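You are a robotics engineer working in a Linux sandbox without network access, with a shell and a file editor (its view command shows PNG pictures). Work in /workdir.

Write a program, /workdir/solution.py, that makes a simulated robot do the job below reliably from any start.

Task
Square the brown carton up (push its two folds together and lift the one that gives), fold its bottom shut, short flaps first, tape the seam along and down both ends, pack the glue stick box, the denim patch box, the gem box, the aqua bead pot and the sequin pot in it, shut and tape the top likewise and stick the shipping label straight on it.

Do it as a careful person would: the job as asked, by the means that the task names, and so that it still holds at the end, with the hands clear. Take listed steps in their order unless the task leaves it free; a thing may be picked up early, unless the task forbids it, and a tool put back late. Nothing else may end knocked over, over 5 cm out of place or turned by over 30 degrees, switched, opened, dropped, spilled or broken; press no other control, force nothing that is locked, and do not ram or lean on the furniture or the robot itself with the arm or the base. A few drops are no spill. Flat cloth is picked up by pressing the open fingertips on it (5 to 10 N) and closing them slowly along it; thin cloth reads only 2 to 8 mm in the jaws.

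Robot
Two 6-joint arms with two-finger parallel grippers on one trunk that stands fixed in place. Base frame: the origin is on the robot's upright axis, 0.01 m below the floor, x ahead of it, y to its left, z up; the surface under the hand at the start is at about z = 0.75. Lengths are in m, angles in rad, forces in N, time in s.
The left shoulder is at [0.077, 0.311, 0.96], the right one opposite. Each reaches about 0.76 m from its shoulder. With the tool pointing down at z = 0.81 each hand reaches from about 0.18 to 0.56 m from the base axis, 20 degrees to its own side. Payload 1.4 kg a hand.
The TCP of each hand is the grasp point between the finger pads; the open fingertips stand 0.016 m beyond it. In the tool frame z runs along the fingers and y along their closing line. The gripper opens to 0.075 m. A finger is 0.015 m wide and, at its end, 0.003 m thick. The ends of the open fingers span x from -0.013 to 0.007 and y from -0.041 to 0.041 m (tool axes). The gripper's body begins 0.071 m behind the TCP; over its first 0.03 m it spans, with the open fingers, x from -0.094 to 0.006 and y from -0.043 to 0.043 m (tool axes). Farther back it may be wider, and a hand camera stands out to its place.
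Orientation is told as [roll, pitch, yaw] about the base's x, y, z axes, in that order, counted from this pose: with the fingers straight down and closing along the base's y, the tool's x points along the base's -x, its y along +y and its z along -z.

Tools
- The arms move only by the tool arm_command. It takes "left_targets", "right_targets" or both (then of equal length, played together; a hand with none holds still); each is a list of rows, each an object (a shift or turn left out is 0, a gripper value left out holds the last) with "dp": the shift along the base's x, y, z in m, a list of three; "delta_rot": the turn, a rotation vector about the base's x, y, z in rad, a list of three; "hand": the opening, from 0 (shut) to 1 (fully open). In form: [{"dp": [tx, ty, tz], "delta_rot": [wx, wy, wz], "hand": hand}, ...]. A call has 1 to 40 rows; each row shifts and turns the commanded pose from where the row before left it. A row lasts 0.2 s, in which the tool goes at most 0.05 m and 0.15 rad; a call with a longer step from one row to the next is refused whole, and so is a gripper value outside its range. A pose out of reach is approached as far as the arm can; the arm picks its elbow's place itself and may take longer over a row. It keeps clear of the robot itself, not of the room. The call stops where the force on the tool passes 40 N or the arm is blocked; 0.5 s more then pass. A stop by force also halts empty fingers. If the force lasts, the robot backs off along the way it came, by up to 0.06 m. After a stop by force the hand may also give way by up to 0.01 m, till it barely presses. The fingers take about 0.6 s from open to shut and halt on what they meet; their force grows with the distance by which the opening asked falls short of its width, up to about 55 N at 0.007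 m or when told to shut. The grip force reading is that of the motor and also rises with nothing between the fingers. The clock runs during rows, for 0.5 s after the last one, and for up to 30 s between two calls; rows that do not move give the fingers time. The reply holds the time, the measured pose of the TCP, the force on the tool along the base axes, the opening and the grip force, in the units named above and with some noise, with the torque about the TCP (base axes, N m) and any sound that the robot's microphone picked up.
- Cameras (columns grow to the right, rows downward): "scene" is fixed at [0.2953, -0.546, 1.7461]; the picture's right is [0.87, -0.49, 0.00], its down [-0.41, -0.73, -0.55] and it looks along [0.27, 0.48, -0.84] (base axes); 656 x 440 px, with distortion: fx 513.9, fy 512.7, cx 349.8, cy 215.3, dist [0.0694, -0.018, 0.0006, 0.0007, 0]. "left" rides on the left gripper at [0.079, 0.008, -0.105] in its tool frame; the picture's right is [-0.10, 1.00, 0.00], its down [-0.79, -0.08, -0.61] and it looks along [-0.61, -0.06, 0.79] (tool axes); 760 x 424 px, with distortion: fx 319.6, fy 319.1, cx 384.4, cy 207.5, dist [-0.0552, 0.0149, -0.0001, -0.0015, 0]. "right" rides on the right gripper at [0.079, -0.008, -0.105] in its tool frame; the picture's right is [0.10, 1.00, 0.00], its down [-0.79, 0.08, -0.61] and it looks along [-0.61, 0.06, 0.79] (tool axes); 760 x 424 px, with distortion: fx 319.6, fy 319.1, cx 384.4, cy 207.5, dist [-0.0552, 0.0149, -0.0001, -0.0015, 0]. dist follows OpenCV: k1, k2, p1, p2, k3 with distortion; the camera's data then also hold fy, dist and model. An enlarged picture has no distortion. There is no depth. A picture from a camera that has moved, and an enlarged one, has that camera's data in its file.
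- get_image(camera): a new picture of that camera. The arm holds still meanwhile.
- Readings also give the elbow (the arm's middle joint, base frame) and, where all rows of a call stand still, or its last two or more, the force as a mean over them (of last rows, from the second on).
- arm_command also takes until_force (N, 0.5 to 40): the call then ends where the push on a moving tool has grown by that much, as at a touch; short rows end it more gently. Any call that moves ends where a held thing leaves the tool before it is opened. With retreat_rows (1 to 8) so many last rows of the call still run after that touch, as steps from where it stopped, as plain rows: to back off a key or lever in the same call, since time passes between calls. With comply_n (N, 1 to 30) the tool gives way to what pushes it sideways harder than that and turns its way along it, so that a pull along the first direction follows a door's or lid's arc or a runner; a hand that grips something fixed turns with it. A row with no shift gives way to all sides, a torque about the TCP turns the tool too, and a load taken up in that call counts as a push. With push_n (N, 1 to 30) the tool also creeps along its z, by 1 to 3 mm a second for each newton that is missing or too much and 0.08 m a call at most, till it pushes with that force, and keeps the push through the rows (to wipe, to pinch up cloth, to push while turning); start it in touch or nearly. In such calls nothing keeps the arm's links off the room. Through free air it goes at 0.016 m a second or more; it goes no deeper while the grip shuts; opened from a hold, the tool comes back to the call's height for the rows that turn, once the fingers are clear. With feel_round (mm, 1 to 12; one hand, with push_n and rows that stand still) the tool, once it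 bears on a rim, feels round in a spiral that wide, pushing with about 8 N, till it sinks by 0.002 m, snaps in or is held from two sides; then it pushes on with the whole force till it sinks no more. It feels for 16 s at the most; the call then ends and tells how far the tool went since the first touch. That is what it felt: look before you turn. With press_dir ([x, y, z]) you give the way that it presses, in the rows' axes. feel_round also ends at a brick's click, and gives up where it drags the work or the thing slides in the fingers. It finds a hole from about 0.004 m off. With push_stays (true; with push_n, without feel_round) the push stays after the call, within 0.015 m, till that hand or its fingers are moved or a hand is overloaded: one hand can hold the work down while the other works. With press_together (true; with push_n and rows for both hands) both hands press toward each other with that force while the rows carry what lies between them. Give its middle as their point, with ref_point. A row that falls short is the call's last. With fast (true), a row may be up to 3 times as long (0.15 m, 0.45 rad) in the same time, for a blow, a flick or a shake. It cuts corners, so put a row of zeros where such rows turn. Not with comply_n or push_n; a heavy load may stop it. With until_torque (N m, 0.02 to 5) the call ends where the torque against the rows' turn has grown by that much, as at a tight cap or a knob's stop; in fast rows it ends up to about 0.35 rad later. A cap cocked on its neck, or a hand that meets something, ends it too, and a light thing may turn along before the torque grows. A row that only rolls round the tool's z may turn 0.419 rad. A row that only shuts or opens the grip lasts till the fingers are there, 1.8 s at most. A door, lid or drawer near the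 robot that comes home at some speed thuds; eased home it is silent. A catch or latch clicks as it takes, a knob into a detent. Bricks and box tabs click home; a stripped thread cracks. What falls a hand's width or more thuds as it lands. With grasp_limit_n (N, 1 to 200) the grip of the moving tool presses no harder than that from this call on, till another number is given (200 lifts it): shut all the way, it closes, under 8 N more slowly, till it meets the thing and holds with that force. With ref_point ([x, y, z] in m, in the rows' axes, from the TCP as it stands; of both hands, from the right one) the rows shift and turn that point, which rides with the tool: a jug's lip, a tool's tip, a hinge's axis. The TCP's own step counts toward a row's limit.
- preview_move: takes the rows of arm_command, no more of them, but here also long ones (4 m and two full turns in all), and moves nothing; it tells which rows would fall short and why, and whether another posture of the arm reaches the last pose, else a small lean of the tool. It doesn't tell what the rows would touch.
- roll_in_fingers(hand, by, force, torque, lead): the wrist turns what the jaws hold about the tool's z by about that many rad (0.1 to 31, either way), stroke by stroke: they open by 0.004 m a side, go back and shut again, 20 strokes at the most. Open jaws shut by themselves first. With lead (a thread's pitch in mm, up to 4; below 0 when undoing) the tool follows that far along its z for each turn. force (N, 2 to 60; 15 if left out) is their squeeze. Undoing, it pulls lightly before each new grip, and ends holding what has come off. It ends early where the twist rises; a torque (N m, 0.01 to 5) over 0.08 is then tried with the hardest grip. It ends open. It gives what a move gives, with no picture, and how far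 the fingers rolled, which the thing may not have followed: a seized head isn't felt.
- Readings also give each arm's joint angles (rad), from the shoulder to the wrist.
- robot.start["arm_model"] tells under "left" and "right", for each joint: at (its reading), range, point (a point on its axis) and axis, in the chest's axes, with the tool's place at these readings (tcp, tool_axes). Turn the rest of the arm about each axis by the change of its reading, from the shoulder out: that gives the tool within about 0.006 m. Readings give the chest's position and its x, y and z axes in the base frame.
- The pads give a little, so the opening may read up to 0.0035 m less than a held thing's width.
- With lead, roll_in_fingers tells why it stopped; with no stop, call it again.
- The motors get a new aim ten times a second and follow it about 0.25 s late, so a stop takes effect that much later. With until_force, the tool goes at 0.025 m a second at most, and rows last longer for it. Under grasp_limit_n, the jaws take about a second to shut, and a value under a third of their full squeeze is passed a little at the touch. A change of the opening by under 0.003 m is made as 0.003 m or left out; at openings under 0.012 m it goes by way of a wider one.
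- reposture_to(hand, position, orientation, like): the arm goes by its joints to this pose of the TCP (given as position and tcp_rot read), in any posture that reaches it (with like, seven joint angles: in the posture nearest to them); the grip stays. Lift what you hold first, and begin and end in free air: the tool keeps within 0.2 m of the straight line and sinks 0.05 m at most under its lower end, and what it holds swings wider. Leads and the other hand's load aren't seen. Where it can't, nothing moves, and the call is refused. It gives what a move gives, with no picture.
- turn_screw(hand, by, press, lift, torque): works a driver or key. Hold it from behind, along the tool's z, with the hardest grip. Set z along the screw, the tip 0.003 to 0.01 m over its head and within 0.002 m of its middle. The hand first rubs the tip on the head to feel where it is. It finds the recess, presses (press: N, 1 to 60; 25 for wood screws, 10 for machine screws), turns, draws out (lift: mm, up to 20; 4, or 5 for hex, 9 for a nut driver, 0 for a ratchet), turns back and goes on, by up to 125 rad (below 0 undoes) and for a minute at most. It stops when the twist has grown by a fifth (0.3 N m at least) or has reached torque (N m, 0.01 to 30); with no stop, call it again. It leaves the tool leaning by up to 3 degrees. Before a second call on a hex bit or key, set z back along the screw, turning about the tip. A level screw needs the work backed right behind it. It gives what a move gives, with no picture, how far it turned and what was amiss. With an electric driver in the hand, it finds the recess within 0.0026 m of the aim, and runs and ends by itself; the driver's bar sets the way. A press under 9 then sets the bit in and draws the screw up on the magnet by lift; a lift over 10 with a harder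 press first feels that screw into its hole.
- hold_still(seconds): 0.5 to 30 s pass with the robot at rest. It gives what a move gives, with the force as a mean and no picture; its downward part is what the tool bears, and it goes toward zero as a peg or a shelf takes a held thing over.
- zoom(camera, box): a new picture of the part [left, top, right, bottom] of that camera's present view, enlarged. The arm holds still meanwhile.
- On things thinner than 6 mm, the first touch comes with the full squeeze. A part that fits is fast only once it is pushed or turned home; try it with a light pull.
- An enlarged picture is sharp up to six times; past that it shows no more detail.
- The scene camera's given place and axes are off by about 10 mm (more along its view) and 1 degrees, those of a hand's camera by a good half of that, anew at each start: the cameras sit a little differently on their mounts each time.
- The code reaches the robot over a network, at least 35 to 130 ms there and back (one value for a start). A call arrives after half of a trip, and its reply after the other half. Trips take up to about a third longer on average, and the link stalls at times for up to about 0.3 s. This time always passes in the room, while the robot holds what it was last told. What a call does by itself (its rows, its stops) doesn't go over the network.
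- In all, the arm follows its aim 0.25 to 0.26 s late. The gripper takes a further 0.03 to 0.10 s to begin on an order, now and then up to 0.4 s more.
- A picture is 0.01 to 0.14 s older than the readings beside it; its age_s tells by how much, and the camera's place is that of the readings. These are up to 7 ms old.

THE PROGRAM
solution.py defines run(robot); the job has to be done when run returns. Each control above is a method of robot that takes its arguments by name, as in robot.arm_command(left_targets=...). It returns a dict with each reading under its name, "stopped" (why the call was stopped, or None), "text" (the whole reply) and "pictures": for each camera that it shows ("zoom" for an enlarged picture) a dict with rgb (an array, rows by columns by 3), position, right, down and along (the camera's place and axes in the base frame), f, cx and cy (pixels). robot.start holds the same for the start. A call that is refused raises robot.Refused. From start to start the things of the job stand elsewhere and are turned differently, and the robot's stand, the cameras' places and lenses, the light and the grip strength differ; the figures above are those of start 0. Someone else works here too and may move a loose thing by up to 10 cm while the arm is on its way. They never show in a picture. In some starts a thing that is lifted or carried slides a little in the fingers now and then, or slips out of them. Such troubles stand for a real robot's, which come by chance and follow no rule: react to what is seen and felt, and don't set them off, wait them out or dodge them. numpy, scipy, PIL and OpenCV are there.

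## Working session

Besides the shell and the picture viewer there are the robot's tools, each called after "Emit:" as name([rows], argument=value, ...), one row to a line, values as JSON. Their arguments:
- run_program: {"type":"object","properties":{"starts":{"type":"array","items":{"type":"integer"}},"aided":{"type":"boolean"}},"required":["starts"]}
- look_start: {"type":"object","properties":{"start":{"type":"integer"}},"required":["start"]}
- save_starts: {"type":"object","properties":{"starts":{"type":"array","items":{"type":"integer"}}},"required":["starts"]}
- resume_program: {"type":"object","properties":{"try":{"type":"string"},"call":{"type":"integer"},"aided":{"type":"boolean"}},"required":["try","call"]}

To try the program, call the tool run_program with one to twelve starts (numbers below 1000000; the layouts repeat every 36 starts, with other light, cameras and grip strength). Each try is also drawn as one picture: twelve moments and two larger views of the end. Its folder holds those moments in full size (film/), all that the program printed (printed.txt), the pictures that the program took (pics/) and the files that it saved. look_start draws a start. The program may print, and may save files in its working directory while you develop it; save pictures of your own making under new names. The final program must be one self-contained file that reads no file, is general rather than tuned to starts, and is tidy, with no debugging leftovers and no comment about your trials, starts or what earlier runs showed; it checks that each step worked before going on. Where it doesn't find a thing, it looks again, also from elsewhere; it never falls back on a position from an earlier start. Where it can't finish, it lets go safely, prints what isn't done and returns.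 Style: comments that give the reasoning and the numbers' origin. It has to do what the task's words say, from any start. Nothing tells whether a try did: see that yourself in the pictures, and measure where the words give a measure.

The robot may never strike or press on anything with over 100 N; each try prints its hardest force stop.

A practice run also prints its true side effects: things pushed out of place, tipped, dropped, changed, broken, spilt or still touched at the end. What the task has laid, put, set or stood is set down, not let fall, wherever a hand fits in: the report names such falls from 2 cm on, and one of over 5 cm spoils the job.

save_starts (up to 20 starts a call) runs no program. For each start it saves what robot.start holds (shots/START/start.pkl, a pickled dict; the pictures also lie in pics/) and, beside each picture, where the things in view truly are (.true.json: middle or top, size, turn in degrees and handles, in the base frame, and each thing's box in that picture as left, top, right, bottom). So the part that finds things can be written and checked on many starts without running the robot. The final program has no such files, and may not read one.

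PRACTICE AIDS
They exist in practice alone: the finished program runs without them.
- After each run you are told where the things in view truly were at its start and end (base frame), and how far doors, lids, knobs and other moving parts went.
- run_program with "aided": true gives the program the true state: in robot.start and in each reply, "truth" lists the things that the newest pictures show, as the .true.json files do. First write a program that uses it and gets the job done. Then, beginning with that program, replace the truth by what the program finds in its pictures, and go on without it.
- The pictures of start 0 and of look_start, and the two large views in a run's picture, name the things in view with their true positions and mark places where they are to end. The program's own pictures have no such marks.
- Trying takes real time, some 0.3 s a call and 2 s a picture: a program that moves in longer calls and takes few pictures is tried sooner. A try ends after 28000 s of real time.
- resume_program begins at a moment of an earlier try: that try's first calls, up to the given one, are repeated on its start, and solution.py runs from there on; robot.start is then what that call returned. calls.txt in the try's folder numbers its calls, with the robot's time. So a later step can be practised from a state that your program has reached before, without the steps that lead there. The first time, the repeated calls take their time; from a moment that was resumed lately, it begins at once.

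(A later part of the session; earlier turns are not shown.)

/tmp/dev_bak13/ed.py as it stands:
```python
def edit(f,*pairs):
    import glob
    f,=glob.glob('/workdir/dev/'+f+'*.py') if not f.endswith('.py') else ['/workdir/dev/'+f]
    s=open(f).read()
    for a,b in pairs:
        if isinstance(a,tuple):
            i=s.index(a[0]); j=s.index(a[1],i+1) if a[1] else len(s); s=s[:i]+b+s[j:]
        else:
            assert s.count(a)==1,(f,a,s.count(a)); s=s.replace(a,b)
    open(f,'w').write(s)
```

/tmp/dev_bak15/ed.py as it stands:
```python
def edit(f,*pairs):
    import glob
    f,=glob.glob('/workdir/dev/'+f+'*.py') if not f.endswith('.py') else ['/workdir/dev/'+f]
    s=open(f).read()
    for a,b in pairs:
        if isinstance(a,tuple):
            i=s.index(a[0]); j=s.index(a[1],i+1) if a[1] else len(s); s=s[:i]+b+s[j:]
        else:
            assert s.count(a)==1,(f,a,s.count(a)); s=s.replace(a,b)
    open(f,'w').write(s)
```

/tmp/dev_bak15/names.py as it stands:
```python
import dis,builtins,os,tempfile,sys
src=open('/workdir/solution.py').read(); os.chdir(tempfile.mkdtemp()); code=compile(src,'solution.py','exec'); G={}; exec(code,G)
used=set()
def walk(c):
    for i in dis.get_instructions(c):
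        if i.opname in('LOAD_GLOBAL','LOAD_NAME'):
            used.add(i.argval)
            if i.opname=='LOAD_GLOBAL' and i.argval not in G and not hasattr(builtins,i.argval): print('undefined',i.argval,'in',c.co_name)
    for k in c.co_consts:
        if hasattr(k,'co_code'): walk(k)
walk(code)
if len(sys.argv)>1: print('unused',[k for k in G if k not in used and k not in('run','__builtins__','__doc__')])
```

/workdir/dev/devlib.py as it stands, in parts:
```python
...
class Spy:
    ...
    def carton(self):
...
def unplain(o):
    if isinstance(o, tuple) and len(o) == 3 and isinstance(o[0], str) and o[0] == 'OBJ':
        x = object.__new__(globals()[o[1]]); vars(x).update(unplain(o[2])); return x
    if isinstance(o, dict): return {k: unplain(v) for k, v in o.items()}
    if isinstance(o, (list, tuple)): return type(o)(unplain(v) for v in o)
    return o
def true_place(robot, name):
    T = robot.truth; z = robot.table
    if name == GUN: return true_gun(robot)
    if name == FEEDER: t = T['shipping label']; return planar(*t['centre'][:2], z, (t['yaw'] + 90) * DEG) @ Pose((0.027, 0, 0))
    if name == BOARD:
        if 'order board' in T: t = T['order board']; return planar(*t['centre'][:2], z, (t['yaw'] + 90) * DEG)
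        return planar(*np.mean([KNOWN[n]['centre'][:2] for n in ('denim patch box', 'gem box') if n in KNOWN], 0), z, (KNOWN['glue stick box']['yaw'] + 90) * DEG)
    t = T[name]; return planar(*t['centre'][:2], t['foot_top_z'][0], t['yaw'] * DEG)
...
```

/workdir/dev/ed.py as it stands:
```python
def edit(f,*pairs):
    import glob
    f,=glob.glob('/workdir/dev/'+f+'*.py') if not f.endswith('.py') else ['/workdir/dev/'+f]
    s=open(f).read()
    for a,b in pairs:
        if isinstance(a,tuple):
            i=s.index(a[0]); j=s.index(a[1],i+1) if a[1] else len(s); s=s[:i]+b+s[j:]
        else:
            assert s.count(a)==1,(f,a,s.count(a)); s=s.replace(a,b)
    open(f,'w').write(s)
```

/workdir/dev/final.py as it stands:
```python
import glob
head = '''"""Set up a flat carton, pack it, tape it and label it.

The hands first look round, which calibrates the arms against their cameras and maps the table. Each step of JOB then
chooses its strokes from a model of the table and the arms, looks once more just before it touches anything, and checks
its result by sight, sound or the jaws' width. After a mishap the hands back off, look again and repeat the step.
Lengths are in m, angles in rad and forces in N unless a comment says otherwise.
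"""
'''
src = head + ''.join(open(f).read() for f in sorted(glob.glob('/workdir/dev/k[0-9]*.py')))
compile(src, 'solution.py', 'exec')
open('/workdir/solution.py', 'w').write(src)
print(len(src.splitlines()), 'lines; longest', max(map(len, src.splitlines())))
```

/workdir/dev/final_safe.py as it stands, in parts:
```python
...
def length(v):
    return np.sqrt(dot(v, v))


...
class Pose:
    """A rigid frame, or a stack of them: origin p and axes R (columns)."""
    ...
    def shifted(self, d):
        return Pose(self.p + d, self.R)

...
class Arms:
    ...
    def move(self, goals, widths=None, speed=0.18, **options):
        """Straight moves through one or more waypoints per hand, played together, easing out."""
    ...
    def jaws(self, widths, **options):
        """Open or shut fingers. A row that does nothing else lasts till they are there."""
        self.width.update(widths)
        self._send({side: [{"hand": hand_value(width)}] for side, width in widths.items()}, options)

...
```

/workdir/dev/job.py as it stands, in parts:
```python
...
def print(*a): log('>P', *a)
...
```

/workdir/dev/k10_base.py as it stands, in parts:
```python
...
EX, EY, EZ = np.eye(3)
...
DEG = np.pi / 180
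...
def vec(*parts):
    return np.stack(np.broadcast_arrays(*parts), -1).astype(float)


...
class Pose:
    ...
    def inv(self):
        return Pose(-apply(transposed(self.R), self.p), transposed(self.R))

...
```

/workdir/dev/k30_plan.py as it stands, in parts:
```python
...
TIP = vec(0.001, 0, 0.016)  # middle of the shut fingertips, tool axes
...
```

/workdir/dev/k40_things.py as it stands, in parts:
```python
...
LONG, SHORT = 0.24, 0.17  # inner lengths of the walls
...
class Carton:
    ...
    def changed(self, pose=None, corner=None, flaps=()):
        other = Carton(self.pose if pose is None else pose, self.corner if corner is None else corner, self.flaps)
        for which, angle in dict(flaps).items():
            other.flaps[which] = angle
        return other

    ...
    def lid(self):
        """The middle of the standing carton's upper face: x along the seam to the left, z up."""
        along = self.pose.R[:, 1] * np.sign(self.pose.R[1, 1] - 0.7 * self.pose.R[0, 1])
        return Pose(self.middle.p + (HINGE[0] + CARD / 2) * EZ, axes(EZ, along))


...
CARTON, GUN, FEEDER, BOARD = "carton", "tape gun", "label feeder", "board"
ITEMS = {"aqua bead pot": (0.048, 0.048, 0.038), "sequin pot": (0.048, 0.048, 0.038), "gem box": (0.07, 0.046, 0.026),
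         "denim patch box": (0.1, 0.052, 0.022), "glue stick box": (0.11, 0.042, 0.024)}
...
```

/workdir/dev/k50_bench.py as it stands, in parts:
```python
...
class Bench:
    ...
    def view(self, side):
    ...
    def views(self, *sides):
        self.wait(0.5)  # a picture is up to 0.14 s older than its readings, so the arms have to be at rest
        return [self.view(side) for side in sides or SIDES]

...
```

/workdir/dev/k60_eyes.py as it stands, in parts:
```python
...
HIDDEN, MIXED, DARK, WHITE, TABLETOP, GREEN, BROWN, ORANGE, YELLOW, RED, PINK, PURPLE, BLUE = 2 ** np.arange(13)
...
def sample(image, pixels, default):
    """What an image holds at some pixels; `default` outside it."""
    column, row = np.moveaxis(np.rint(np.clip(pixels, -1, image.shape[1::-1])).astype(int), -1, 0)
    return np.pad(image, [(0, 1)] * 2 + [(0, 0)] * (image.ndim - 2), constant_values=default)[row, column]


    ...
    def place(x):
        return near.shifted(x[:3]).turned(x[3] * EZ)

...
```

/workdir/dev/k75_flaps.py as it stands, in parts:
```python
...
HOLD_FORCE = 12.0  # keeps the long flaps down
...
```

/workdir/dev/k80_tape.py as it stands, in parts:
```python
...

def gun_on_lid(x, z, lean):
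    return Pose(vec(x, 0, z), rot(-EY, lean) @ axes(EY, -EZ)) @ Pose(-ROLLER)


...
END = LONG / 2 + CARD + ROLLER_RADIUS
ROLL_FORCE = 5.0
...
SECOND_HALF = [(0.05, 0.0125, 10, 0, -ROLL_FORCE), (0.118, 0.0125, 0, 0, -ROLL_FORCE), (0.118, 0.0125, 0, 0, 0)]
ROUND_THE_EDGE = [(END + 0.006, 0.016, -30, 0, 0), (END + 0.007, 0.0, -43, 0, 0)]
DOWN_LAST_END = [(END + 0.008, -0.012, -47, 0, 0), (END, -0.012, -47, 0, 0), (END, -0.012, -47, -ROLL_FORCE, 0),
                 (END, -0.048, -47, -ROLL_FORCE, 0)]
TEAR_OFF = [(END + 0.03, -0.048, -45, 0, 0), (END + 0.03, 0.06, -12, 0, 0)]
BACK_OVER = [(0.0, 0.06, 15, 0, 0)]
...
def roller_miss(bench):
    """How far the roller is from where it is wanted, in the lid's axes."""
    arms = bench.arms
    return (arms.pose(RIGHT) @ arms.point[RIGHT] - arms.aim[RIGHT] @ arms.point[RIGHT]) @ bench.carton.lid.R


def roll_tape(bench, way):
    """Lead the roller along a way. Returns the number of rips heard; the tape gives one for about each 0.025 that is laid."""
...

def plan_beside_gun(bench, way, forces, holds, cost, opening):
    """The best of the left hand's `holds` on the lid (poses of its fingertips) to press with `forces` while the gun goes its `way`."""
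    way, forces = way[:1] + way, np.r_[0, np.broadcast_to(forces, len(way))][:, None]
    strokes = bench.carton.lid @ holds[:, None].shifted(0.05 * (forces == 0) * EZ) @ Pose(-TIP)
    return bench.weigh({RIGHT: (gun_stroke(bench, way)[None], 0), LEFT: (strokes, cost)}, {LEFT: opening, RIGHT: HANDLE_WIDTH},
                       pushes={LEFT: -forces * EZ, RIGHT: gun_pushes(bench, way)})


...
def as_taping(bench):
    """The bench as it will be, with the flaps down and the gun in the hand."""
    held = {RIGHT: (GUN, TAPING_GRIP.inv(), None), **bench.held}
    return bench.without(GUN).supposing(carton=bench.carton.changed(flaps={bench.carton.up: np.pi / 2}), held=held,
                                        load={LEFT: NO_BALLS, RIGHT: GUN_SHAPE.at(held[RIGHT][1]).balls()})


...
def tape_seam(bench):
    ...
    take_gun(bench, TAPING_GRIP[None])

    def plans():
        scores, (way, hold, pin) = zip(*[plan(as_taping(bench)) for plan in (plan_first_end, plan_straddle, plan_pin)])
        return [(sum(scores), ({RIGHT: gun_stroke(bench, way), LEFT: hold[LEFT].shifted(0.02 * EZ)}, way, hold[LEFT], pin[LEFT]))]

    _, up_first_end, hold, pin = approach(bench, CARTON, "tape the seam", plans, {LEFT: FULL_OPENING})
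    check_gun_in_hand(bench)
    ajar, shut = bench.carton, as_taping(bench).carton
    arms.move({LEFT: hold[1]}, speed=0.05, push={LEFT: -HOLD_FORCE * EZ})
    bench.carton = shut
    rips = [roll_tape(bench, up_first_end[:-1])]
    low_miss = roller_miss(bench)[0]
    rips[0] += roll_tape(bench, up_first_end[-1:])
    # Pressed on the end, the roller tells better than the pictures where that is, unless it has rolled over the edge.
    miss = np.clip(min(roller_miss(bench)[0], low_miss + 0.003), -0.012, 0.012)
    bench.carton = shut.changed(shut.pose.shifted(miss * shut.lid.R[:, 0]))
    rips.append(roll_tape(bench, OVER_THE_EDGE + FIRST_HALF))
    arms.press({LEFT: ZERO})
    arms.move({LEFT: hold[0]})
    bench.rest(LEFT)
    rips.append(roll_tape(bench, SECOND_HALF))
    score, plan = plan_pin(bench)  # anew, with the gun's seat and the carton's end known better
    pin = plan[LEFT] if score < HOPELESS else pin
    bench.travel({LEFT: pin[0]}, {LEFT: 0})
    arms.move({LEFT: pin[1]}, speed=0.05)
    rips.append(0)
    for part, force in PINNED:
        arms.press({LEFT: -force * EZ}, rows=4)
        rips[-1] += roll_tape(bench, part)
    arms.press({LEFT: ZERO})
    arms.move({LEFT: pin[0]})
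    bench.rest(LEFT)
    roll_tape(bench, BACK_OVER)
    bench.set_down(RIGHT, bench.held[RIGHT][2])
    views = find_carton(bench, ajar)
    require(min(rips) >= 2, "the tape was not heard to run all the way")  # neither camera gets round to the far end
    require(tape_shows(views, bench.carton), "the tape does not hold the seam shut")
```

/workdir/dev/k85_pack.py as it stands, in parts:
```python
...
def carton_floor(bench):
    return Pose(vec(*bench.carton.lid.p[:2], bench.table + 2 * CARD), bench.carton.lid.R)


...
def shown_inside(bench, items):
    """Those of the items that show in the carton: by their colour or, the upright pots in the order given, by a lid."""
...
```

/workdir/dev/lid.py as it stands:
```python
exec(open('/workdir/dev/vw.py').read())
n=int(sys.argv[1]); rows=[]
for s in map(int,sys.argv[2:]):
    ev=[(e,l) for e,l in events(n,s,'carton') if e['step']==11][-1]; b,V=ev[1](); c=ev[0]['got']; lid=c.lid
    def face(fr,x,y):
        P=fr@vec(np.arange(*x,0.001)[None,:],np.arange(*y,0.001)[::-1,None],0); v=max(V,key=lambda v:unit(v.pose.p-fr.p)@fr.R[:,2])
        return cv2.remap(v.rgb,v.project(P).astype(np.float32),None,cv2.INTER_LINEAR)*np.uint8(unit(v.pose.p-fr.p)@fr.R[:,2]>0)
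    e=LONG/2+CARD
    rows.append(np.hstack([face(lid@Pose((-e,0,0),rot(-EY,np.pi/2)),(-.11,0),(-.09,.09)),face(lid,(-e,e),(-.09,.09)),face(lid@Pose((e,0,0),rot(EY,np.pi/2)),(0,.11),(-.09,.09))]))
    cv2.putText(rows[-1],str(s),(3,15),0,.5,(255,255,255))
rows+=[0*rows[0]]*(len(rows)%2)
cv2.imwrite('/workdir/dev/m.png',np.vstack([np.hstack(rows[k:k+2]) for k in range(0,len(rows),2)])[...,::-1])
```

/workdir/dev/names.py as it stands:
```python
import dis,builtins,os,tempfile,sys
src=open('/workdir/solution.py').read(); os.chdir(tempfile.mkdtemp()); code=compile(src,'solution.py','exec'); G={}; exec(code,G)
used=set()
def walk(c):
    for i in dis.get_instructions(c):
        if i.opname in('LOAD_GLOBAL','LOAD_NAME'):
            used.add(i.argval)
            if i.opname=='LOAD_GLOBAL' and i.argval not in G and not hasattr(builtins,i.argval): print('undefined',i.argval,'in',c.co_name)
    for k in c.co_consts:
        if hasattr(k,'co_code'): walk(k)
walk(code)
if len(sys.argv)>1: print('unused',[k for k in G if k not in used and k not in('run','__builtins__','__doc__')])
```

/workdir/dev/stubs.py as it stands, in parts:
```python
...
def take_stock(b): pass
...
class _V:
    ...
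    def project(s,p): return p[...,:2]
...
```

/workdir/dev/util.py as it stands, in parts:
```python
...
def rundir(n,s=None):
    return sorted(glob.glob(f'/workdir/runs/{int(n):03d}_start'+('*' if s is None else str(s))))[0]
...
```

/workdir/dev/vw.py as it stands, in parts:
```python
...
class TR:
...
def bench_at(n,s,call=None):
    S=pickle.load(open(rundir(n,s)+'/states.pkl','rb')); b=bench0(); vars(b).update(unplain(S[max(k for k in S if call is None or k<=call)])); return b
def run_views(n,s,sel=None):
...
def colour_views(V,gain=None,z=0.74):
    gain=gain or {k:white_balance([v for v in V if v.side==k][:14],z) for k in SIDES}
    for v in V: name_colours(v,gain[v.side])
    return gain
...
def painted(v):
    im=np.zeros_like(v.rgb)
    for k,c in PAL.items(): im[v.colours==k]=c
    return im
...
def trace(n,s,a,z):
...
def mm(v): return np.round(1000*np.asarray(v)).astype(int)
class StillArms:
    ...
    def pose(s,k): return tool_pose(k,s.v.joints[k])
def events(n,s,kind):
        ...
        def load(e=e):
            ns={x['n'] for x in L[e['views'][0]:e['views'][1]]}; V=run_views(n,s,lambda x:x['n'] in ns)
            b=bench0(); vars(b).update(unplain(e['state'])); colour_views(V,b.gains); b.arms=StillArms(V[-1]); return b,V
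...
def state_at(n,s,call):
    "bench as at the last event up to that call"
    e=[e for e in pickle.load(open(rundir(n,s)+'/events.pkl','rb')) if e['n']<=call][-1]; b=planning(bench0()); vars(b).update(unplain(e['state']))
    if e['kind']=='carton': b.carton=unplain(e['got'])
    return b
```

```bash
cd /workdir && cat > /tmp/a.py <<'E'
exec(open('/workdir/dev/vw.py').read())
for s,a,z in ((131,537,554),(103,0,0)):
  if not a:
    a=[e['n'] for e in pickle.load(open(rundir(73,s)+'/events.pkl','rb')) if e['kind']=='gun'][0]; z=a+30
  b=bench_at(73,s,a)
  for h,c,P in trace(73,s,a,z):
    T={t['name']:t for t in h.get('truth') or []}
    try: g=true_place(TR(T,b.table),GUN)
    except Exception as e: g=None
    if h['n']==a+1: print({k:v for k,v in T.items() if 'gun' in k}.keys(), T.get('tape gun'))
    print(h['n'],mm(c.lid.inv()@(P[RIGHT]@h['point'][RIGHT])),mm(c.lid.inv()@(P[LEFT]@TIP)),np.round(c.flaps[0]/DEG),h.get('heard') or '')
E
python3 /tmp/a.py
```

```text
dict_keys(['red tape gun']) None
538 [-164   -8  -47] [64  2  9] [90. 90. 88. 90.] 
539 [-168   -2  -44] [64  2  9] [90. 90. 88. 90.] 
540 [-142   -2  -48] [64  2 10] [90. 90. 89. 90.] 
541 [-142   -4  -46] [65  2  8] [90. 90. 90. 90.] rip
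542 [-141   -3  -18] [65  2  8] [90. 90. 90. 90.] rip
543 [-139   -4  -16] [64  2 10] [90. 90. 90. 90.] 
544 [-133   -3    6] [64  2 10] [90. 90. 90. 90.] 
545 [-105   -6   13] [64  2 10] [90. 90. 90. 90.] 
546 [-106   -7   13] [64  2 10] [90. 90. 90. 90.] rip
547 [-30 -12  14] [64  2  9] [90. 90. 90. 90.] rip
548 [-30 -12  14] [62 -1  8] [90. 90. 90. 90.] 
549 [-30 -12  14] [54 -1 52] [90. 90. 90. 90.] 
550 [-30 -12  14] [ 445 -273   83] [90. 90. 90. 90.] 
551 [ 36 -11  16] [ 445 -271   82] [90. 90. 90. 90.] snap
552 [104 -13   9] [ 435 -275   77] [90. 90. 90. 90.] 
553 [119  -6  14] [ 447 -271   82] [90. 90. 90. 90.] 
554 [119  -6  14] [ 447 -270   82] [90. 90. 90. 90.] 
dict_keys(['red tape gun']) None
500 [-168    2  -43] [59  6  6] [90. 90. 89. 90.] 
501 [-167    1  -42] [59  6  6] [90. 90. 89. 90.] 
502 [-143   -1  -46] [60  6  4] [90. 90. 89. 90.] 
503 [-141   -1  -48] [60  6  4] [90. 90. 89. 90.] rip
504 [-141   -2  -18] [59  6  6] [90. 90. 89. 90.] rip
505 [-141   -1  -13] [60  5  4] [90. 90. 89. 90.] 
506 [-134    3    9] [60  5  4] [90. 90. 89. 90.] 
507 [-106    0   12] [60  6  4] [90. 90. 89. 90.] 
508 [-107   -2   12] [60  5  4] [90. 90. 90. 90.] rip
509 [-31  -6  13] [60  5  4] [90. 90. 90. 90.] rip, rip
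510 [-31  -6  13] [56  1  7] [90. 90. 90. 90.] 
511 [-31  -6  13] [55  1 52] [90. 90. 90. 90.] 
512 [-31  -6  13] [ 553 -252   82] [90. 90. 90. 90.] 
513 [36 -5 14] [ 552 -252   83] [90. 90. 90. 90.] rip, rip
514 [105  -5  14] [ 549 -253   80] [90. 90. 90. 90.] rip, rip, rip
515 [112  -1  13] [ 552 -251   83] [90. 90. 90. 90.] 
516 [113  -1  14] [ 553 -251   83] [90. 90. 90. 90.] 
517 [113  -1  14] [ 21 -65  45] [90. 90. 90. 90.] 
518 [115  -2  14] [ 22 -63   2] [90. 90. 90. 90.] 
519 [115  -2  14] [ 21 -61   3] [90. 90. 90. 90.] 
520 [140   3   8] [ 21 -61   3] [90. 90. 90. 90.] 
521 [134  -2  11] [ 21 -60   3] [90. 90. 90. 90.] 
522 [134  -3  11] [ 22 -58   3] [90. 90. 90. 90.] 
523 [140  -8   9] [ 22 -58   3] [90. 90. 90. 90.] 
524 [132  -7  10] [ 22 -58   3] [90. 90. 90. 90.] 
525 [122   0  12] [ 22 -58   3] [90. 90. 90. 90.] 
526 [122 -24  14] [ 21 -58   3] [90. 90. 90. 90.] 
527 [122 -24  15] [ 21 -61   3] [90. 90. 90. 90.] 
528 [164   3 -52] [ 21 -61   3] [90. 90. 90. 90.] 
529 [163   9  50] [ 21 -61   3] [90. 90. 90. 90.] 
```

```bash
cd /workdir && cat > /tmp/w3.py <<'E'
exec(open('/workdir/dev/vw.py').read())
R={5:[],10:[]}
for d in sorted(sum((glob.glob(f'/workdir/runs/{r}_start*') for r in sys.argv[1:]),[])):
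  n,s=int(d.split('/')[-1][:3]),int(d.split('start')[1]); E=[e for e in pickle.load(open(d+'/events.pkl','rb')) if e['kind']=='gun']
  for e in E:
    cb=unplain(e['state'])['carton']; T=[];B=[]; left=[]
    for h,c,P in trace(n,s,e['n'],e['n']+32):
        if h['call']!='arm_command' or length(h['push'][RIGHT])<1: continue
        r=P[RIGHT]@h['point'][RIGHT]; p=cb.lid.inv()@r
        if B and length(p-last)<0.012: continue
        last=p; B.append(p[1]); T.append((c.lid.inv()@r)[1])
    if len(B)>=8: R[e['step']].append((s,T[:8],B[:8]))
for k in R:
    T=1000*np.array([r[1] for r in R[k]]); B=1000*np.array([r[2] for r in R[k]])
    print(k,len(T))
    for nm,X in (('true',T),('belief',B),('diff',T-B)): print(' ',nm,'mean',np.round(X.mean(0)),'sd',np.round(X.std(0),1),'min',np.round(X.min(0)),'max',np.round(X.max(0)))
E
python3 /tmp/w3.py 070 072 073
```

```text
5 42
  true mean [-2. -3. -2. -6. -5. -5. -3. -5.] sd [2.1 2.1 2.5 2.9 2.8 3.2 3.1 4.1] min [ -7.  -8.  -7. -13. -12. -13. -10. -24.] max [ 3.  1.  4.  1. -0.  2.  3.  1.]
  belief mean [ 0. -0.  1. -2. -2. -2. -0. -2.] sd [1.1 1.2 2.  1.7 1.9 2.1 2.2 4.2] min [ -2.  -2.  -4.  -7.  -8.  -6.  -5. -25.] max [3. 4. 6. 2. 2. 3. 7. 7.]
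  diff mean [-3. -3. -3. -3. -3. -4. -3. -3.] sd [1.9 1.9 2.1 2.3 2.3 3.  2.5 2.5] min [ -8.  -8.  -8.  -9.  -8. -10.  -9.  -9.] max [2. 1. 1. 1. 1. 2. 2. 2.]
10 30
  true mean [ 1.  1.  1. -2. -3. -2. -1. -3.] sd [2.6 2.4 2.9 2.7 2.6 3.  2.2 2.2] min [ -5.  -4.  -6. -10. -10. -11.  -6.  -7.] max [7. 6. 8. 5. 2. 4. 3. 2.]
  belief mean [ 1.  1.  1. -2. -2. -1. -0. -2.] sd [1.4 1.4 2.2 2.3 2.2 2.7 1.9 1.8] min [ -2.  -1.  -6. -10. -10. -11.  -6.  -6.] max [4. 5. 7. 4. 2. 5. 3. 2.]
  diff mean [-0. -0. -0. -1. -1. -1. -1. -1.] sd [1.9 1.9 1.8 1.6 1.5 1.6 1.6 1.6] min [-4. -4. -4. -5. -5. -6. -7. -7.] max [4. 4. 3. 2. 2. 2. 2. 2.]
```

```bash
cd /workdir && cat > /tmp/e.py <<'E'
exec(open('/workdir/dev/ed.py').read())
edit('k80',('''def gun_on_lid(x, z, lean):
    return Pose(vec(x, 0, z),''','''def gun_on_lid(x, z, lean):
    """Pressed on, the soft arm lets the roller drift outward by about 0.0035, so it is aimed inward by that much."""
    return Pose(vec(x, 0.0035, z),'''),
(('ROUND_THE_EDGE = ','TEAR_OFF = '),'''ROUND_THE_EDGE = [(END + 0.006, 0.016, -30, 0, 0), (END + 0.007, 0.0, -43, 0, 0), (END + 0.008, -0.012, -47, 0, 0)]
DOWN_LAST_END = [(END, -0.012, -47, 0, 0), (END, -0.012, -47, -ROLL_FORCE, 0), (END, -0.048, -47, -ROLL_FORCE, 0)]
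'''),
('''def plan_beside_gun''','''def correct_ends(bench, by):
    bench.carton = bench.carton.changed(bench.carton.pose.shifted(by * bench.carton.lid.R[:, 0]))


def plan_beside_gun'''),
('''    ajar, shut = bench.carton, as_taping(bench).carton
    arms.move({LEFT: hold[1]}, speed=0.05, push={LEFT: -HOLD_FORCE * EZ})
    bench.carton = shut
''','''    arms.move({LEFT: hold[1]}, speed=0.05, push={LEFT: -HOLD_FORCE * EZ})
    ajar, bench.carton = bench.carton, as_taping(bench).carton
'''),
('''    miss = np.clip(min(roller_miss(bench)[0], low_miss + 0.003), -0.012, 0.012)
    bench.carton = shut.changed(shut.pose.shifted(miss * shut.lid.R[:, 0]))
''','''    correct_ends(bench, np.clip(min(roller_miss(bench)[0], low_miss + 0.003), -0.012, 0.012))
'''),
('''        rips[-1] += roll_tape(bench, part)
''','''        rips[-1] += roll_tape(bench, part)
        if part is ROUND_THE_EDGE and roller_miss(bench)[2] > 0.012:  # it hangs on the edge of a carton that it has dragged along
            correct_ends(bench, 0.008)
            rips[-1] += roll_tape(bench, part)
'''))
E
python3 /tmp/e.py; cat > /tmp/w4.py <<'E'
exec(open('/workdir/dev/vw.py').read())
for d in sorted(sum((glob.glob(f'/workdir/runs/{r}_start*') for r in sys.argv[1:]),[])):
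  n,s=int(d.split('/')[-1][:3]),int(d.split('start')[1]); E=[e for e in pickle.load(open(d+'/events.pkl','rb')) if e['kind']=='gun']
  for e in E:
    cb=unplain(e['state'])['carton']; k=0
    for h,c,P in trace(n,s,e['n'],e['n']+32):
        if h['call']=='arm_command' and h['push'][LEFT][2]<-13:
            k+=1
            if k==2: print(s,e['step'],mm(cb.lid.inv()@(P[RIGHT]@h['point'][RIGHT]))[[0,2]],end=' '); break
E
python3 /tmp/w4.py 072 073
```

```text
37 5 [144 -17] 37 10 [141 -16] 43 5 [142 -17] 43 10 [140 -18] 45 5 [146 -19] 50 5 [143 -21] 50 10 [142 -18] 56 5 [143 -17] 56 10 [139 -15] 57 5 [141 -17] 57 10 [139 -15] 60 5 [138 -20] 60 10 [141 -18] 63 5 [139 -19] 63 10 [136 -18] 66 5 [141 -17] 66 5 [135 -18] 66 10 [141 -14] 67 5 [140 -17] 67 10 [140 -17] 69 5 [139 -17] 69 10 [138 -16] 71 5 [140 -19] 71 10 [136 -17] 100 5 [143 -19] 100 10 [141 -18] 101 5 [143 -16] 101 10 [138 -16] 103 5 [142   9] 103 5 [140 -15] 103 10 [141 -17] 104 5 [145 -19] 104 10 [141 -16] 106 5 [139 -18] 106 10 [142 -17] 112 5 [146 -17] 113 5 [144 -15] 113 10 [141 -15] 117 5 [140 -18] 117 10 [140 -15] 119 5 [140 -19] 119 10 [141 -16] 125 5 [142 -19] 125 10 [140 -17] 130 5 [141 -17] 130 10 [136 -17] 131 5 [146 -16] 
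```

```bash
cd /workdir && dev/X 73 130 7 7 | cut -c1-130 | head -50; python3 dev/lid.py 73 100 101 103 104 106 113 117 119 125 130 && python3 -c "
from PIL import Image; print(Image.open('/workdir/dev/m.png').size)"
```

```text
> STEP 7 #425 t=912
> #436 C (.501,-.083,28) upNone c88 90,92,90,90 -2,0,1,-0 | moved d[-2 -1 0] r0 c-1 f2@1 
> #436 has_moved carton
> #452 C (.420,.002,39) up1 c88 90,90,90,90 1,0,1,-0 | moved d[0 2 0] r1 c-1 f5@4 
> #473 C (.420,.003,38) up1 c88 90,90,90,90 1,-25,1,-25 | moved d[-3 2 0] r0 c-1 f-2@4 
> #499 C (.420,.004,38) up1 c88 90,90,90,90 1,-25,1,-25 | moved d[-2 -1 1] r0 c-1 f-1@5 
> #504 locate glue stick box False [18 -33 0] -1
> #508 has_moved glue stick box
>P While packing: the glue stick box has got to where it is hard to reach.
> #521 C (.420,.004,38) up1 c88 90,90,90,90 1,-25,1,-25 | moved d[-3 -1 1] r0 c-1 f-2@5 
> #546 C (.417,.001,38) up1 c88 90,90,90,90 1,-25,1,-25 | moved d[-6 -4 1] r0 c-0 f-4@5 
> #572 C (.418,.001,38) up1 c88 90,90,90,90 1,-25,1,-25 | moved d[-1 1 0] r0 c-0 f-2@5 
> #597 C (.418,.001,38) up1 c88 90,90,90,90 1,-25,1,-25 | moved d[-3 -1 0] r0 c-0 f-2@5 
> #623 C (.418,.001,38) up1 c88 90,90,90,90 1,-25,1,-25 | moved d[-3 -1 0] r0 c-1 f-3@5 
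> #650 locate aqua bead pot (upside down) True [-139 168 -8] 0 [.501 -.044 .743] 0
>P While packing: not all things are in the carton.
> #663 C (.418,.001,38) up1 c88 90,90,90,90 1,-25,1,-25 | moved d[-3 -1 0] r0 c-0 f-3@5 
(936, 900)
```

```bash
cd /workdir && cat dev/k85_pack.py
```

```text
# ----------------------------------------------------------------------------
# Packing
# ----------------------------------------------------------------------------
ITEM_GRIP = 12.0
# Two rows along the carton. The fingers' roots leave no room to set anything nearer to a long wall.
SLOTS = {"aqua bead pot": (-0.087, -0.034), "gem box": (-0.074, 0.036), "sequin pot": (-0.03, -0.034),
         "glue stick box": (0.03, 0.037), "denim patch box": (0.056, -0.033)}


def carton_floor(bench):
    return Pose(vec(*bench.carton.lid.p[:2], bench.table + 2 * CARD), bench.carton.lid.R)


def opening_for(name):
    return min(ITEM_SIZES[name][1] + 0.026, FULL_OPENING)


def slanted(grips, angles, opening):
    """The jaws may close at a slant, since the thing rights itself; the lower fingertip has to stay over the ground."""
    return grips.turned(angles[:, None] * EX).shifted(np.outer(np.maximum(TIP[2] + 0.002 + opening / 2 * np.abs(angles) - grips.p[:, 2], 0), EZ))


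def item_grips(bench, name, steepest, choices):
    """Ways to pick a thing up, each with each of some other `choices`: the hand's pose, the grip, its lean, the choice and the cost."""
    long, wide, high = ITEM_SIZES[name]
    turn, lean, slant, along, choice = grid(
        np.arange(0, 360, 20 if long == wide else 180) * DEG, np.arange(-20, steepest + 1, 5) * DEG,
        np.linspace(-1, 1, 7) * (12 if "pot" in name else 18) * DEG, [0] if "pot" in name else np.linspace(-1, 1, 7) * (long / 2 - 0.014), choices)
    grips = Pose(vec(along, 0, max(0.02, high - 0.012)), down(0, lean))
    picks = bench.places[name] @ planar(0, 0, 0, turn) @ slanted(grips, slant, opening_for(name))
    return picks, grips, lean, choice, (slant / 0.2) ** 2 + (along / 0.04) ** 2 + lean**2


def plan_packing(bench, name):
    wide, (x, y), floor = ITEM_SIZES[name][1], SLOTS[ITEM_OF[name]], carton_floor(bench)
    pick, grip, lean, inward, cost = item_grips(bench, name, 40, vec(3, 8, 13) * DEG)
    put = floor @ planar(x, y, 0, np.pi) @ slanted(grip, -np.sign(y) * inward, wide)
    # On the way in, hand and camera keep to the middle; up there the arm reaches only with a leaning hand, the more so the farther off.
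    root = floor.inv() @ ARM_ROOT[LEFT]
    least, aside = np.interp(length(root[:2]), (0.46, 0.57), (0.3, 0.7)), 0.6 * unit(root)[1]
    entry = [floor @ Pose(vec(-0.09 * np.sin(a), -0.07 * b, z), down(np.pi, a, b))
             for a, b, z in ((np.maximum(lean, least + 0.3), aside, 0.215), (np.maximum(lean, least), 0.6 * aside, 0.11))]
    strokes = stacked([pick.shifted(0.05 * EZ), pick, *entry, put.shifted(0.04 * EZ), put], 1)
    score, plan = bench.weigh({LEFT: (strokes, cost + (inward / 0.25) ** 2)}, {LEFT: [opening_for(name) - 0.01] * 2 + [wide - 0.01] * 4},
                              touched=(CARTON, name, BOARD), alone=True)
    return score, (plan,)


def plan_fetching(bench, name):
    """Scored plan for moving a thing to a free place within easy reach, wholly on the board or wholly off it."""
    x, y, yaw = grid(np.arange(0.3, 0.55, 0.015), np.arange(0.1, 0.55, 0.015), np.arange(-60, 91, 30) * DEG)
    points = planar(x, y, bench.table, yaw)[:, None] @ border(*ITEM_SIZES[name][:2], 0)
    off_board = bench.things([BOARD]).distance(points)
    on_board = off_board.max(1) < 0.001
    places = planar(x, y, bench.table + BOARD_HEIGHT * on_board, yaw)
    costs = (((x - 0.42) / 0.08) ** 2 + ((y - 0.36) / 0.2) ** 2 + 0.2 * yaw**2 + crowding(bench.without(name).without(BOARD), points, 0.04)
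             + excess(bench.carton.boxes().distance(points).min(1), 0.12, -0.03) + footing(bench, places.p + 0.03 * EX))
    place = places[np.where(on_board | (off_board.min(1) > 0.025), costs, np.inf).argmin()]
    pick, grip, _, turn, cost = item_grips(bench, name, 60, (0, np.pi))
    put = place @ planar(0, 0, 0, turn) @ grip
    strokes = stacked([pick.shifted(0.05 * EZ), pick, put.shifted(0.05 * EZ), put], 1)
    score, plan = bench.weigh({LEFT: (strokes, cost)}, {LEFT: opening_for(name) - 0.01}, touched=(name, BOARD), alone=True)
    return score, (plan, place)


def rate_putting(bench, name):
    """How well a thing would go in, if it lay within easy reach."""
    return plan_packing(bench.supposing(places={name: planar(0.42, 0.38, bench.table + 0.05, np.pi / 2)}), name)[0]


def rate_packing(bench):
    return plan_bend(bench, bench.carton.left_to_right(SHORT_WALLS), OUTWARD)[0] + sum(rate_putting(bench, item) for item in ITEMS) / 2


def packing_wish(x, y, yaw):
    return ((x - 0.42) / 0.05) ** 2 + (y / 0.08) ** 2 + ((yaw - 40) / 30) ** 2


def move_item(bench, name, what, make_plan):
    """Take a thing and set it down as the plan says, and go back the way that the hand came. Returns the plan's details."""
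    arms, wide = bench.arms, ITEM_SIZES[name][1]
    plan, *details = approach(bench, name, f"{what} the {name}", lambda: [make_plan(bench, name)], opening_for(name))
    stroke = plan[LEFT]
    bench.take(LEFT, name, stroke[1], wide - 0.001, ITEM_GRIP)
    bench.travel({LEFT: stroke[2]})
    arms.move({LEFT: stroke[2:-1]}, speed=0.06)
    arms.settle(LEFT, tolerance=0.003, tries=2)
    arms.move({LEFT: stroke[-1]}, speed=0.04)
    bench.check_hold(LEFT)
    require(arms.pose(LEFT).p[2] - stroke[-1].p[2] < 0.045, f"the {name} did not go down")
    bench.forget_hold(LEFT)
    arms.jaws({LEFT: wide + 0.008})
    arms.move({LEFT: stroke[-2:1:-1]}, speed=0.08)
    return details


def draw_nearer(bench, name):
    """Hook the shut fingertips behind a thing that is too far to grip, and pull it toward the left arm."""
    def plans():
        place, (long, wide, high) = bench.places[name], ITEM_SIZES[name]
        out = unit((place.p - ARM_ROOT[LEFT]) * (1, 1, 0))
        out = out if long == wide else place.R[:, 1] * np.sign(place.R[:, 1] @ out)
        tips = place.p + np.outer(wide / 2 + vec(0.025, 0.025, -0.085, -0.075), out) + np.outer(0.009 + vec(0.05, 0, 0, 0.05), EZ)
        cost = tilt(ATTITUDES) ** 2 + 2 * dot(ATTITUDES[..., 0], out) ** 2 + excess(overhang(ATTITUDES, -out), 0.55, 0.2)
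        score, plan = bench.weigh({LEFT: (Pose(tips, ATTITUDES[:, None]) @ Pose(-TIP), cost)}, {LEFT: 0}, touched=(name, BOARD), alone=True)
        return [(score, (plan,))]

    stroke = approach(bench, name, f"reach the {name}", plans, 0)[0][LEFT]
    bench.arms.settle(LEFT)
    for pose in stroke[1:]:
        bench.arms.move({LEFT: pose}, speed=0.04)
    find(bench, name, stroke[2].p)


def pack_item(bench, name):
    """Where the thing is hard to get at, the carton is first carried away from it or the thing is brought nearer."""
    def awkwardness():
        return plan_packing(bench, name)[0] - rate_putting(bench, name)

    if bench.carton.boxes().distance(bench.places[name].p) < 0.12 and awkwardness() > 4:
        bring_carton(bench, TOP, lambda there: plan_packing(there, name)[0] + rate_packing(there), packing_wish)
    if awkwardness() > 4 and plan_fetching(bench, name)[0] > 4:
        draw_nearer(bench, name)
    if awkwardness() > max(plan_fetching(bench, name)[0] + 1, 3):
        bench.places[name], = move_item(bench, name, "fetch", plan_fetching)
    move_item(bench, name, "pack", plan_packing)
    bench.packed.add(ITEM_OF[name])
    find_carton(bench)


def shown_inside(bench, items):
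    """Those of the items that show in the carton: by their colour or, the upright pots in the order given, by a lid."""
    floor, cell = carton_floor(bench), 0.002
    view, = bench.look(floor.p, {RIGHT: EZ}, 0.36)
    pixels = view.project(floor @ vec(np.arange(-LONG / 2, LONG / 2, cell)[:, None], np.arange(-SHORT / 2, SHORT / 2, cell), 0.03))
    seen, light = sample(view.colours, pixels, HIDDEN), sample(view.rgb[..., 1], pixels, 0)
    seen[(seen == ORANGE) & (light > 1.6 * np.median(light[seen & CARDBOARD > 0]))] = YELLOW  # the walls' brown light tints it
    coloured = {item: ndimage.binary_opening(seen & colour > 0, np.ones((2, 2))) for item, colour in ITEM_COLOURS.items()}
    boxes = np.any([cv2.morphologyEx(np.uint8(mask), cv2.MORPH_CLOSE, np.ones((25, 25))) for mask in coloured.values()], 0)
    lids = ndimage.binary_opening((seen & (WHITE | MIXED) > 0) & ~boxes, np.ones((5, 5))).sum() * cell**2 / (np.pi * 0.024**2)
    shown = [item for item in items if coloured[item].sum() > 60]  # an eighth of a box's rim
    return shown + [item for item in items if "pot" in item and item not in shown][:int(lids + 0.7)]


def take_stock(bench):
    """Look into the carton, and on the table for whatever is neither there nor in a known place."""
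    gone = sorted(set(ITEMS) - set(map(ITEM_OF.get, bench.places)), key=lambda item: item not in bench.packed)
    inside = shown_inside(bench, gone)
    bench.packed.update(inside)
    for item in set(gone) - set(inside):
        spots = np.linspace(*bench.last_ways[item], 3)[:2]
        views = sum((look_about(bench, near, eyes, 0.6) for near in spots for eyes in VIEWPOINTS), [])
        if locate(bench, [item + how for how in WAYS_TO_LIE], views, spots[1], 0.5):
            bench.packed.discard(item)


def pack(bench):
    if not bench.packed:
        bring_carton(bench, TOP, rate_packing, packing_wish)
    if bench.carton.flaps[TOP, SHORT_WALLS].max() > -12 * DEG:
        # The hand with its camera is nearly as long as the carton, so the short flaps have to make way.
        bend_flaps(bench, [bench.carton.left_to_right(SHORT_WALLS)], OUTWARD)
    while waiting := [name for name in bench.places if name in ITEM_OF]:
        pack_item(bench, min(waiting, key=lambda name: plan_packing(bench, name)[0]))
    take_stock(bench)
    require(bench.packed == set(ITEMS), "not all things are in the carton")
```

View /workdir/dev/m.png

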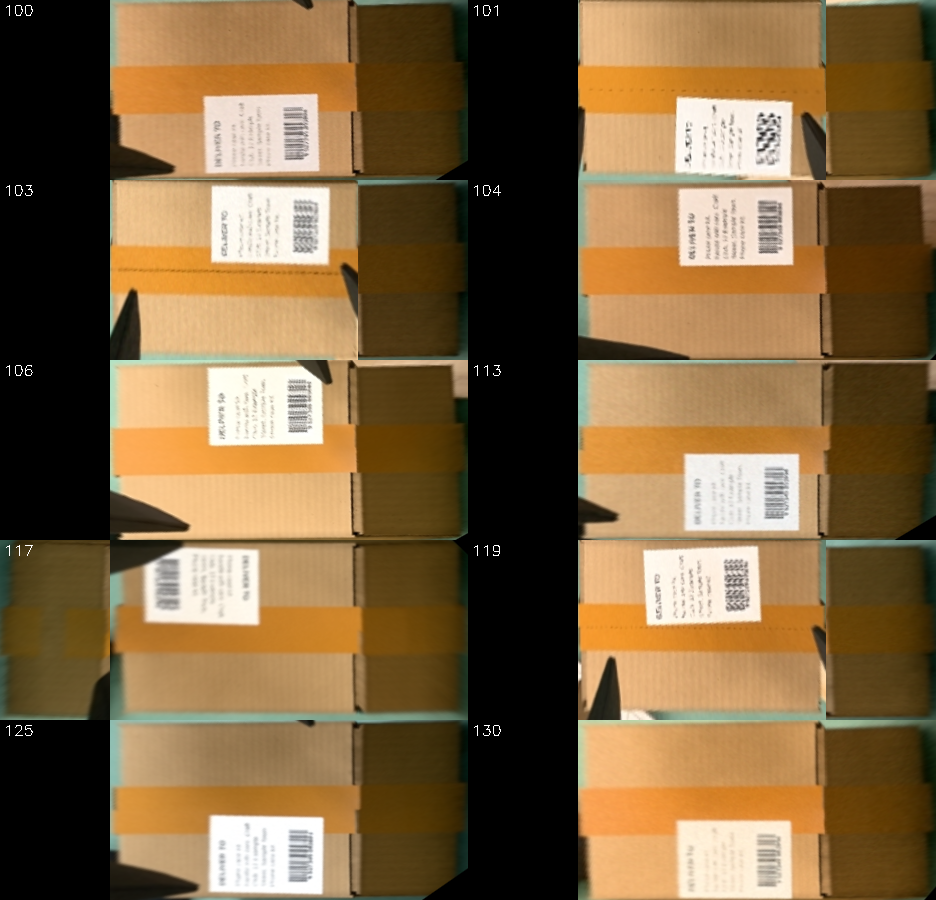

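```bash
cd /workdir && W=120 dev/Q 73 130 623 630; W=120 dev/Q 73 130 663 669
```

```text
#624 | R[.427 -.039 .978] e[0 0 -3] F[-10 -4 -3] w74.9 C[.356, -.054, .797] y128 lt=-25 rt=-25
#627 | L[.273 .503 .949] e[-2 -2 -3] F[2 -2 3] w74.9
#630 | L[.219 .44 .951] e[-1 0 -1] F[3 6 3] w74.9
> #663 C (.418,.001,38) up1 c88 90,90,90,90 1,-25,1,-25 | moved d[-3 -1 0] r0 c-0 f-3@5 
#664 | R[.427 -.038 .979] e[0 0 -2] F[-10 -3 -3] w74.9 C[.356, -.054, .797] y128 lt=-25 rt=-25
#667 | R[.428 -.038 .979] e[0 1 -2] F[-10 -4 -3] w74.9
> STEP 8 #669 t=1373
- carry the carton .1
- left margin .3 z[.25 -.31 -.92] cam[.78 .63 -0. ] -> z[.3 -.26 -.92] cam[.65 .76 -0. ]
```

```bash
cd /workdir && cat > /tmp/a.py <<'E'
exec(open('/workdir/dev/vw.py').read())
b=state_at(73,130,623); V=run_views(73,130,lambda e:e['n'] in(626,669)); colour_views(V,b.gains)
cv2.imwrite('/workdir/dev/m.png',np.hstack([np.hstack([v.rgb[:300,200:560],painted(v)[:300,200:560]]) for v in V[:1]])[...,::-1])
src=open('/workdir/dev/k85_pack.py').read(); exec(src[src.index('def shown_inside'):src.index('def take_stock')].replace('    shown = [','    print(lids,{k:int(v.sum()) for k,v in coloured.items()})\n    shown = ['))
for v in V:
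    b.look=lambda *a:[v]; print(shown_inside(b,list(ITEMS)))
E
python3 /tmp/a.py
```

```text
1.2820814860180458 {'aqua bead pot': 0, 'sequin pot': 0, 'gem box': 443, 'denim patch box': 470, 'glue stick box': 529}
['gem box', 'denim patch box', 'glue stick box', 'aqua bead pot']
1.3152387658288571 {'aqua bead pot': 0, 'sequin pot': 0, 'gem box': 446, 'denim patch box': 492, 'glue stick box': 541}
['gem box', 'denim patch box', 'glue stick box', 'aqua bead pot', 'sequin pot']
```

View /workdir/dev/m.png

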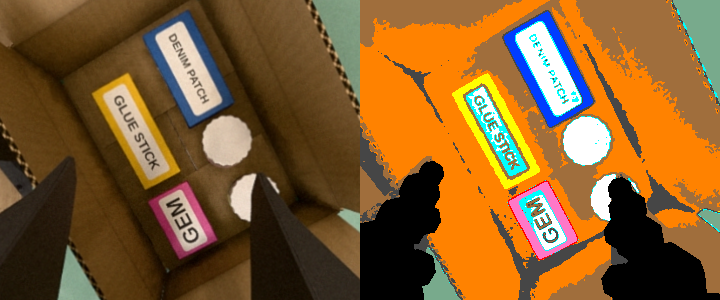

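```bash
cd /workdir && cat > /tmp/e.py <<'E'
exec(open('/workdir/dev/ed.py').read())
edit('k85',('''    pixels = view.project(floor @''','''    bench.arms.jaws({RIGHT: 0})  # for a second picture, of what the open fingers hide
    second, = bench.views(RIGHT)
    pixels = view.project(floor @'''),
('''    seen, light = sample(view.colours, pixels, HIDDEN), sample(view.rgb[..., 1], pixels, 0)
''','''    first, second = [(sample(each.colours, pixels, HIDDEN), sample(each.rgb[..., 1], pixels, 0)) for each in (view, second)]
    seen, light = np.where(first[0] == HIDDEN, second, first)
'''),
('''            bench.packed.discard(item)
''','''            name, place = bench.places.popitem()
            bench.packed.add(item)
            if (np.abs(carton_floor(bench).inv() @ place.p)[:2] > (LONG / 2, SHORT / 2)).any():
                bench.places[name] = place
                bench.packed.remove(item)
'''))
E
python3 /tmp/e.py; cat > /tmp/a.py <<'E'
exec(open('/workdir/dev/vw.py').read())
b=state_at(73,130,623); V=run_views(73,130,lambda e:626<=e['n']<=650); colour_views(V,b.gains)
b.look=lambda *a:[V[0]]; b.views=lambda *a:[V[0]]; b.arms.jaws=lambda *a:0
k=[0]
def look_about(*a):
    k[0]+=1; return V[1:] if k[0]==1 else []
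print(b.packed,list(b.places)); take_stock(b); print(k,b.packed,list(b.places))
E
python3 /tmp/a.py; dev/X 73 104 6 7 | cut -c1-140 | head -24
```

```text
{'aqua bead pot', 'gem box', 'sequin pot', 'denim patch box', 'glue stick box'} ['label feeder', 'board', 'tape gun']
[6] {'aqua bead pot', 'gem box', 'sequin pot', 'denim patch box', 'glue stick box'} ['label feeder', 'board', 'tape gun']
> STEP 6 #436 t=932
> #450 C (.455,-.046,56) up0 c90 90,90,90,90 0,-0,1,2 | moved d[-2 0 1] r0 c0 f0@6 
> #450 has_moved carton
> #481 C (.562,.011,32) up0 c90 90,90,90,90 0,0,-1,2 | moved d[62 37 48] r90 c0 f-1@6 
>P While turning the carton over: the carton fell back.
> #494 C (.562,.011,32) up0 c90 90,90,90,90 0,0,-1,2 | moved d[-1 0 1] r1 c-1 f-1@6 
> #519 C (.506,-.011,24) upNone c90 90,90,90,90 0,0,-0,-0 | moved d[6 10 0] r1 c-0 f-2@7 
> STEP 7 #519 t=1119
> #537 C (.427,.043,30) up1 c90 90,90,90,90 1,0,-0,-0 | moved d[7 3 0] r2 c-1 f5@4 
> #558 C (.427,.046,28) up1 c90 90,90,90,90 1,-25,-0,-25 | moved d[-2 4 0] r1 c-2 f1@5 
> #586 C (.427,.046,28) up1 c90 90,90,90,90 1,-25,-0,-25 | moved d[-3 -1 0] r0 c-2 f0@4 
> #612 C (.423,.044,28) up1 c90 90,90,90,90 1,-25,-0,-25 | moved d[-6 -3 0] r1 c-0 f-2@4 
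> #616 has_moved denim patch box
> #639 C (.423,.044,28) up1 c90 90,90,90,90 1,-25,-0,-25 | moved d[-2 0 0] r1 c-1 f-2@4 
> #664 C (.426,.045,29) up1 c90 90,90,90,90 1,-25,-0,-25 | moved d[1 0 0] r1 c-1 f-2@4 
> pack the glue stick box 4.7
> #669 has_moved glue stick box
>P While packing: the glue stick box has got to where it is hard to reach.
> #682 C (.426,.045,29) up1 c90 90,90,90,90 1,-25,-0,-25 | moved d[-2 0 0] r0 c-1 f-1@4 
> #726 C (.424,.043,28) up1 c90 90,90,90,90 1,-25,-0,-25 | moved d[-4 -2 0] r0 c-1 f1@6 
```

```bash
cd /workdir && grep -c 'correct_ends' dev/k80_tape.py && grep -c 'popitem' dev/k85_pack.py && grep -c 'stiff = ' dev/k40_things.py && ls runs | tail -2 && dev/J "LAST=12; SUBST=False" 0 && python3 dev/dry.py 2 | tail -3 && dev/S 1,12 23 4 | cut -c1-260 | tail -8
```

```text
3
1
1
073_start130
073_start131
>P While finding the things: the carton can't be seen.
> GAVE UP 0
dry calls 1001 worst margin (np.float64(0.006), 104, 'right', array([ 0.246, -0.055,  1.148]))
4 park-tape-gun:0.0 take-tape-gun:0.1 | squar-up:2.0 | carry:1.4 carry:0.3 bend-flap:0.2 bend-flap:0.3 fold-short-flaps:0.5 (0.46,-0.12,23)| carry:0.7 fold-long-flap:0.4 shut-long-flap:0.1 shut-long-flap:0.3 (0.44,-0.12,38)| take-tape-gun:0.0 tape-seam:0.8 | t
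23 park-tape-gun:0.0 take-tape-gun:0.1 | push-flat:1.8 squar-up:1.8 | carry:1.4 carry:0.3 bend-flap:0.2 bend-flap:0.4 fold-short-flaps:0.5 (0.44,-0.08,28)| carry:0.4 fold-long-flap:0.3 shut-long-flap:0.1 shut-long-flap:0.2 (0.44,-0.04,48)| take-tape-gun:0.0 ta
```

```bash
cd /workdir && python3 dev/final.py && python3 dev/names.py; wc solution.py; head -48 solution.py; python3 dev/dry.py 2 | tail -3; grep -n -i 'truth\|pickle\|open(\|start [0-9]\|trial\|debug' solution.py | head
```

```text
2677 lines; longest 174
  2677  18983 150444 solution.py
"""Set up a flat carton, pack it, tape it and label it.

The hands first look round, which calibrates the arms against their cameras and maps the table. Each step of JOB then
chooses its strokes from a model of the table and the arms, looks once more just before it touches anything, and checks
its result by sight, sound or the jaws' width. After a mishap the hands back off, look again and repeat the step.
Lengths are in m, angles in rad and forces in N unless a comment says otherwise.
"""
import contextlib
import copy
import itertools

import cv2
import numpy as np
from scipy import ndimage, sparse
from scipy.optimize import least_squares
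from scipy.sparse.csgraph import connected_components
from scipy.sparse.linalg import spsolve
from scipy.spatial.transform import Rotation

# ----------------------------------------------------------------------------
# Geometry helpers (they all take stacks of vectors and poses as well)
# ----------------------------------------------------------------------------
EX, EY, EZ = np.eye(3)
ZERO = np.zeros(3)
DEG = np.pi / 180
SIDES = LEFT, RIGHT = "left", "right"
OTHER = {LEFT: RIGHT, RIGHT: LEFT}
TOOL_DOWN = np.diag([-1.0, 1.0, -1.0])  # tool axes at roll = pitch = yaw = 0


class Failed(Exception):
    """A step did not work and could not be put right."""


def require(condition, trouble):
    if not condition:
        raise Failed(trouble)


def vec(*parts):
    return np.stack(np.broadcast_arrays(*parts), -1).astype(float)


def dot(a, b):
    return np.sum(np.multiply(a, b), -1)


def length(v):
While finding the things: the carton can't be seen.
While finding the things: the carton can't be seen.
Not done: finding the things, laying the tape gun ready, squaring the carton up, folding the short bottom flaps, folding the long bottom flaps, taping the bottom, turning the carton over, packing, folding the short top flaps, folding the long top flaps, taping the top, sticking the label on.
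694:    def is_open(self):Traceback (most recent call last):
  File "/workdir/dev/dry.py", line 40, in <module>
    F=Fake(); G['run'](F); print(''.join(l for l in open('log.txt') if l.startswith('>')),end=''); print('dry calls',F.n,'worst margin',F.worst)
                                                    ~~~~^^^^^^^^^^^
FileNotFoundError: [Errno 2] No such file or directory: 'log.txt'
```

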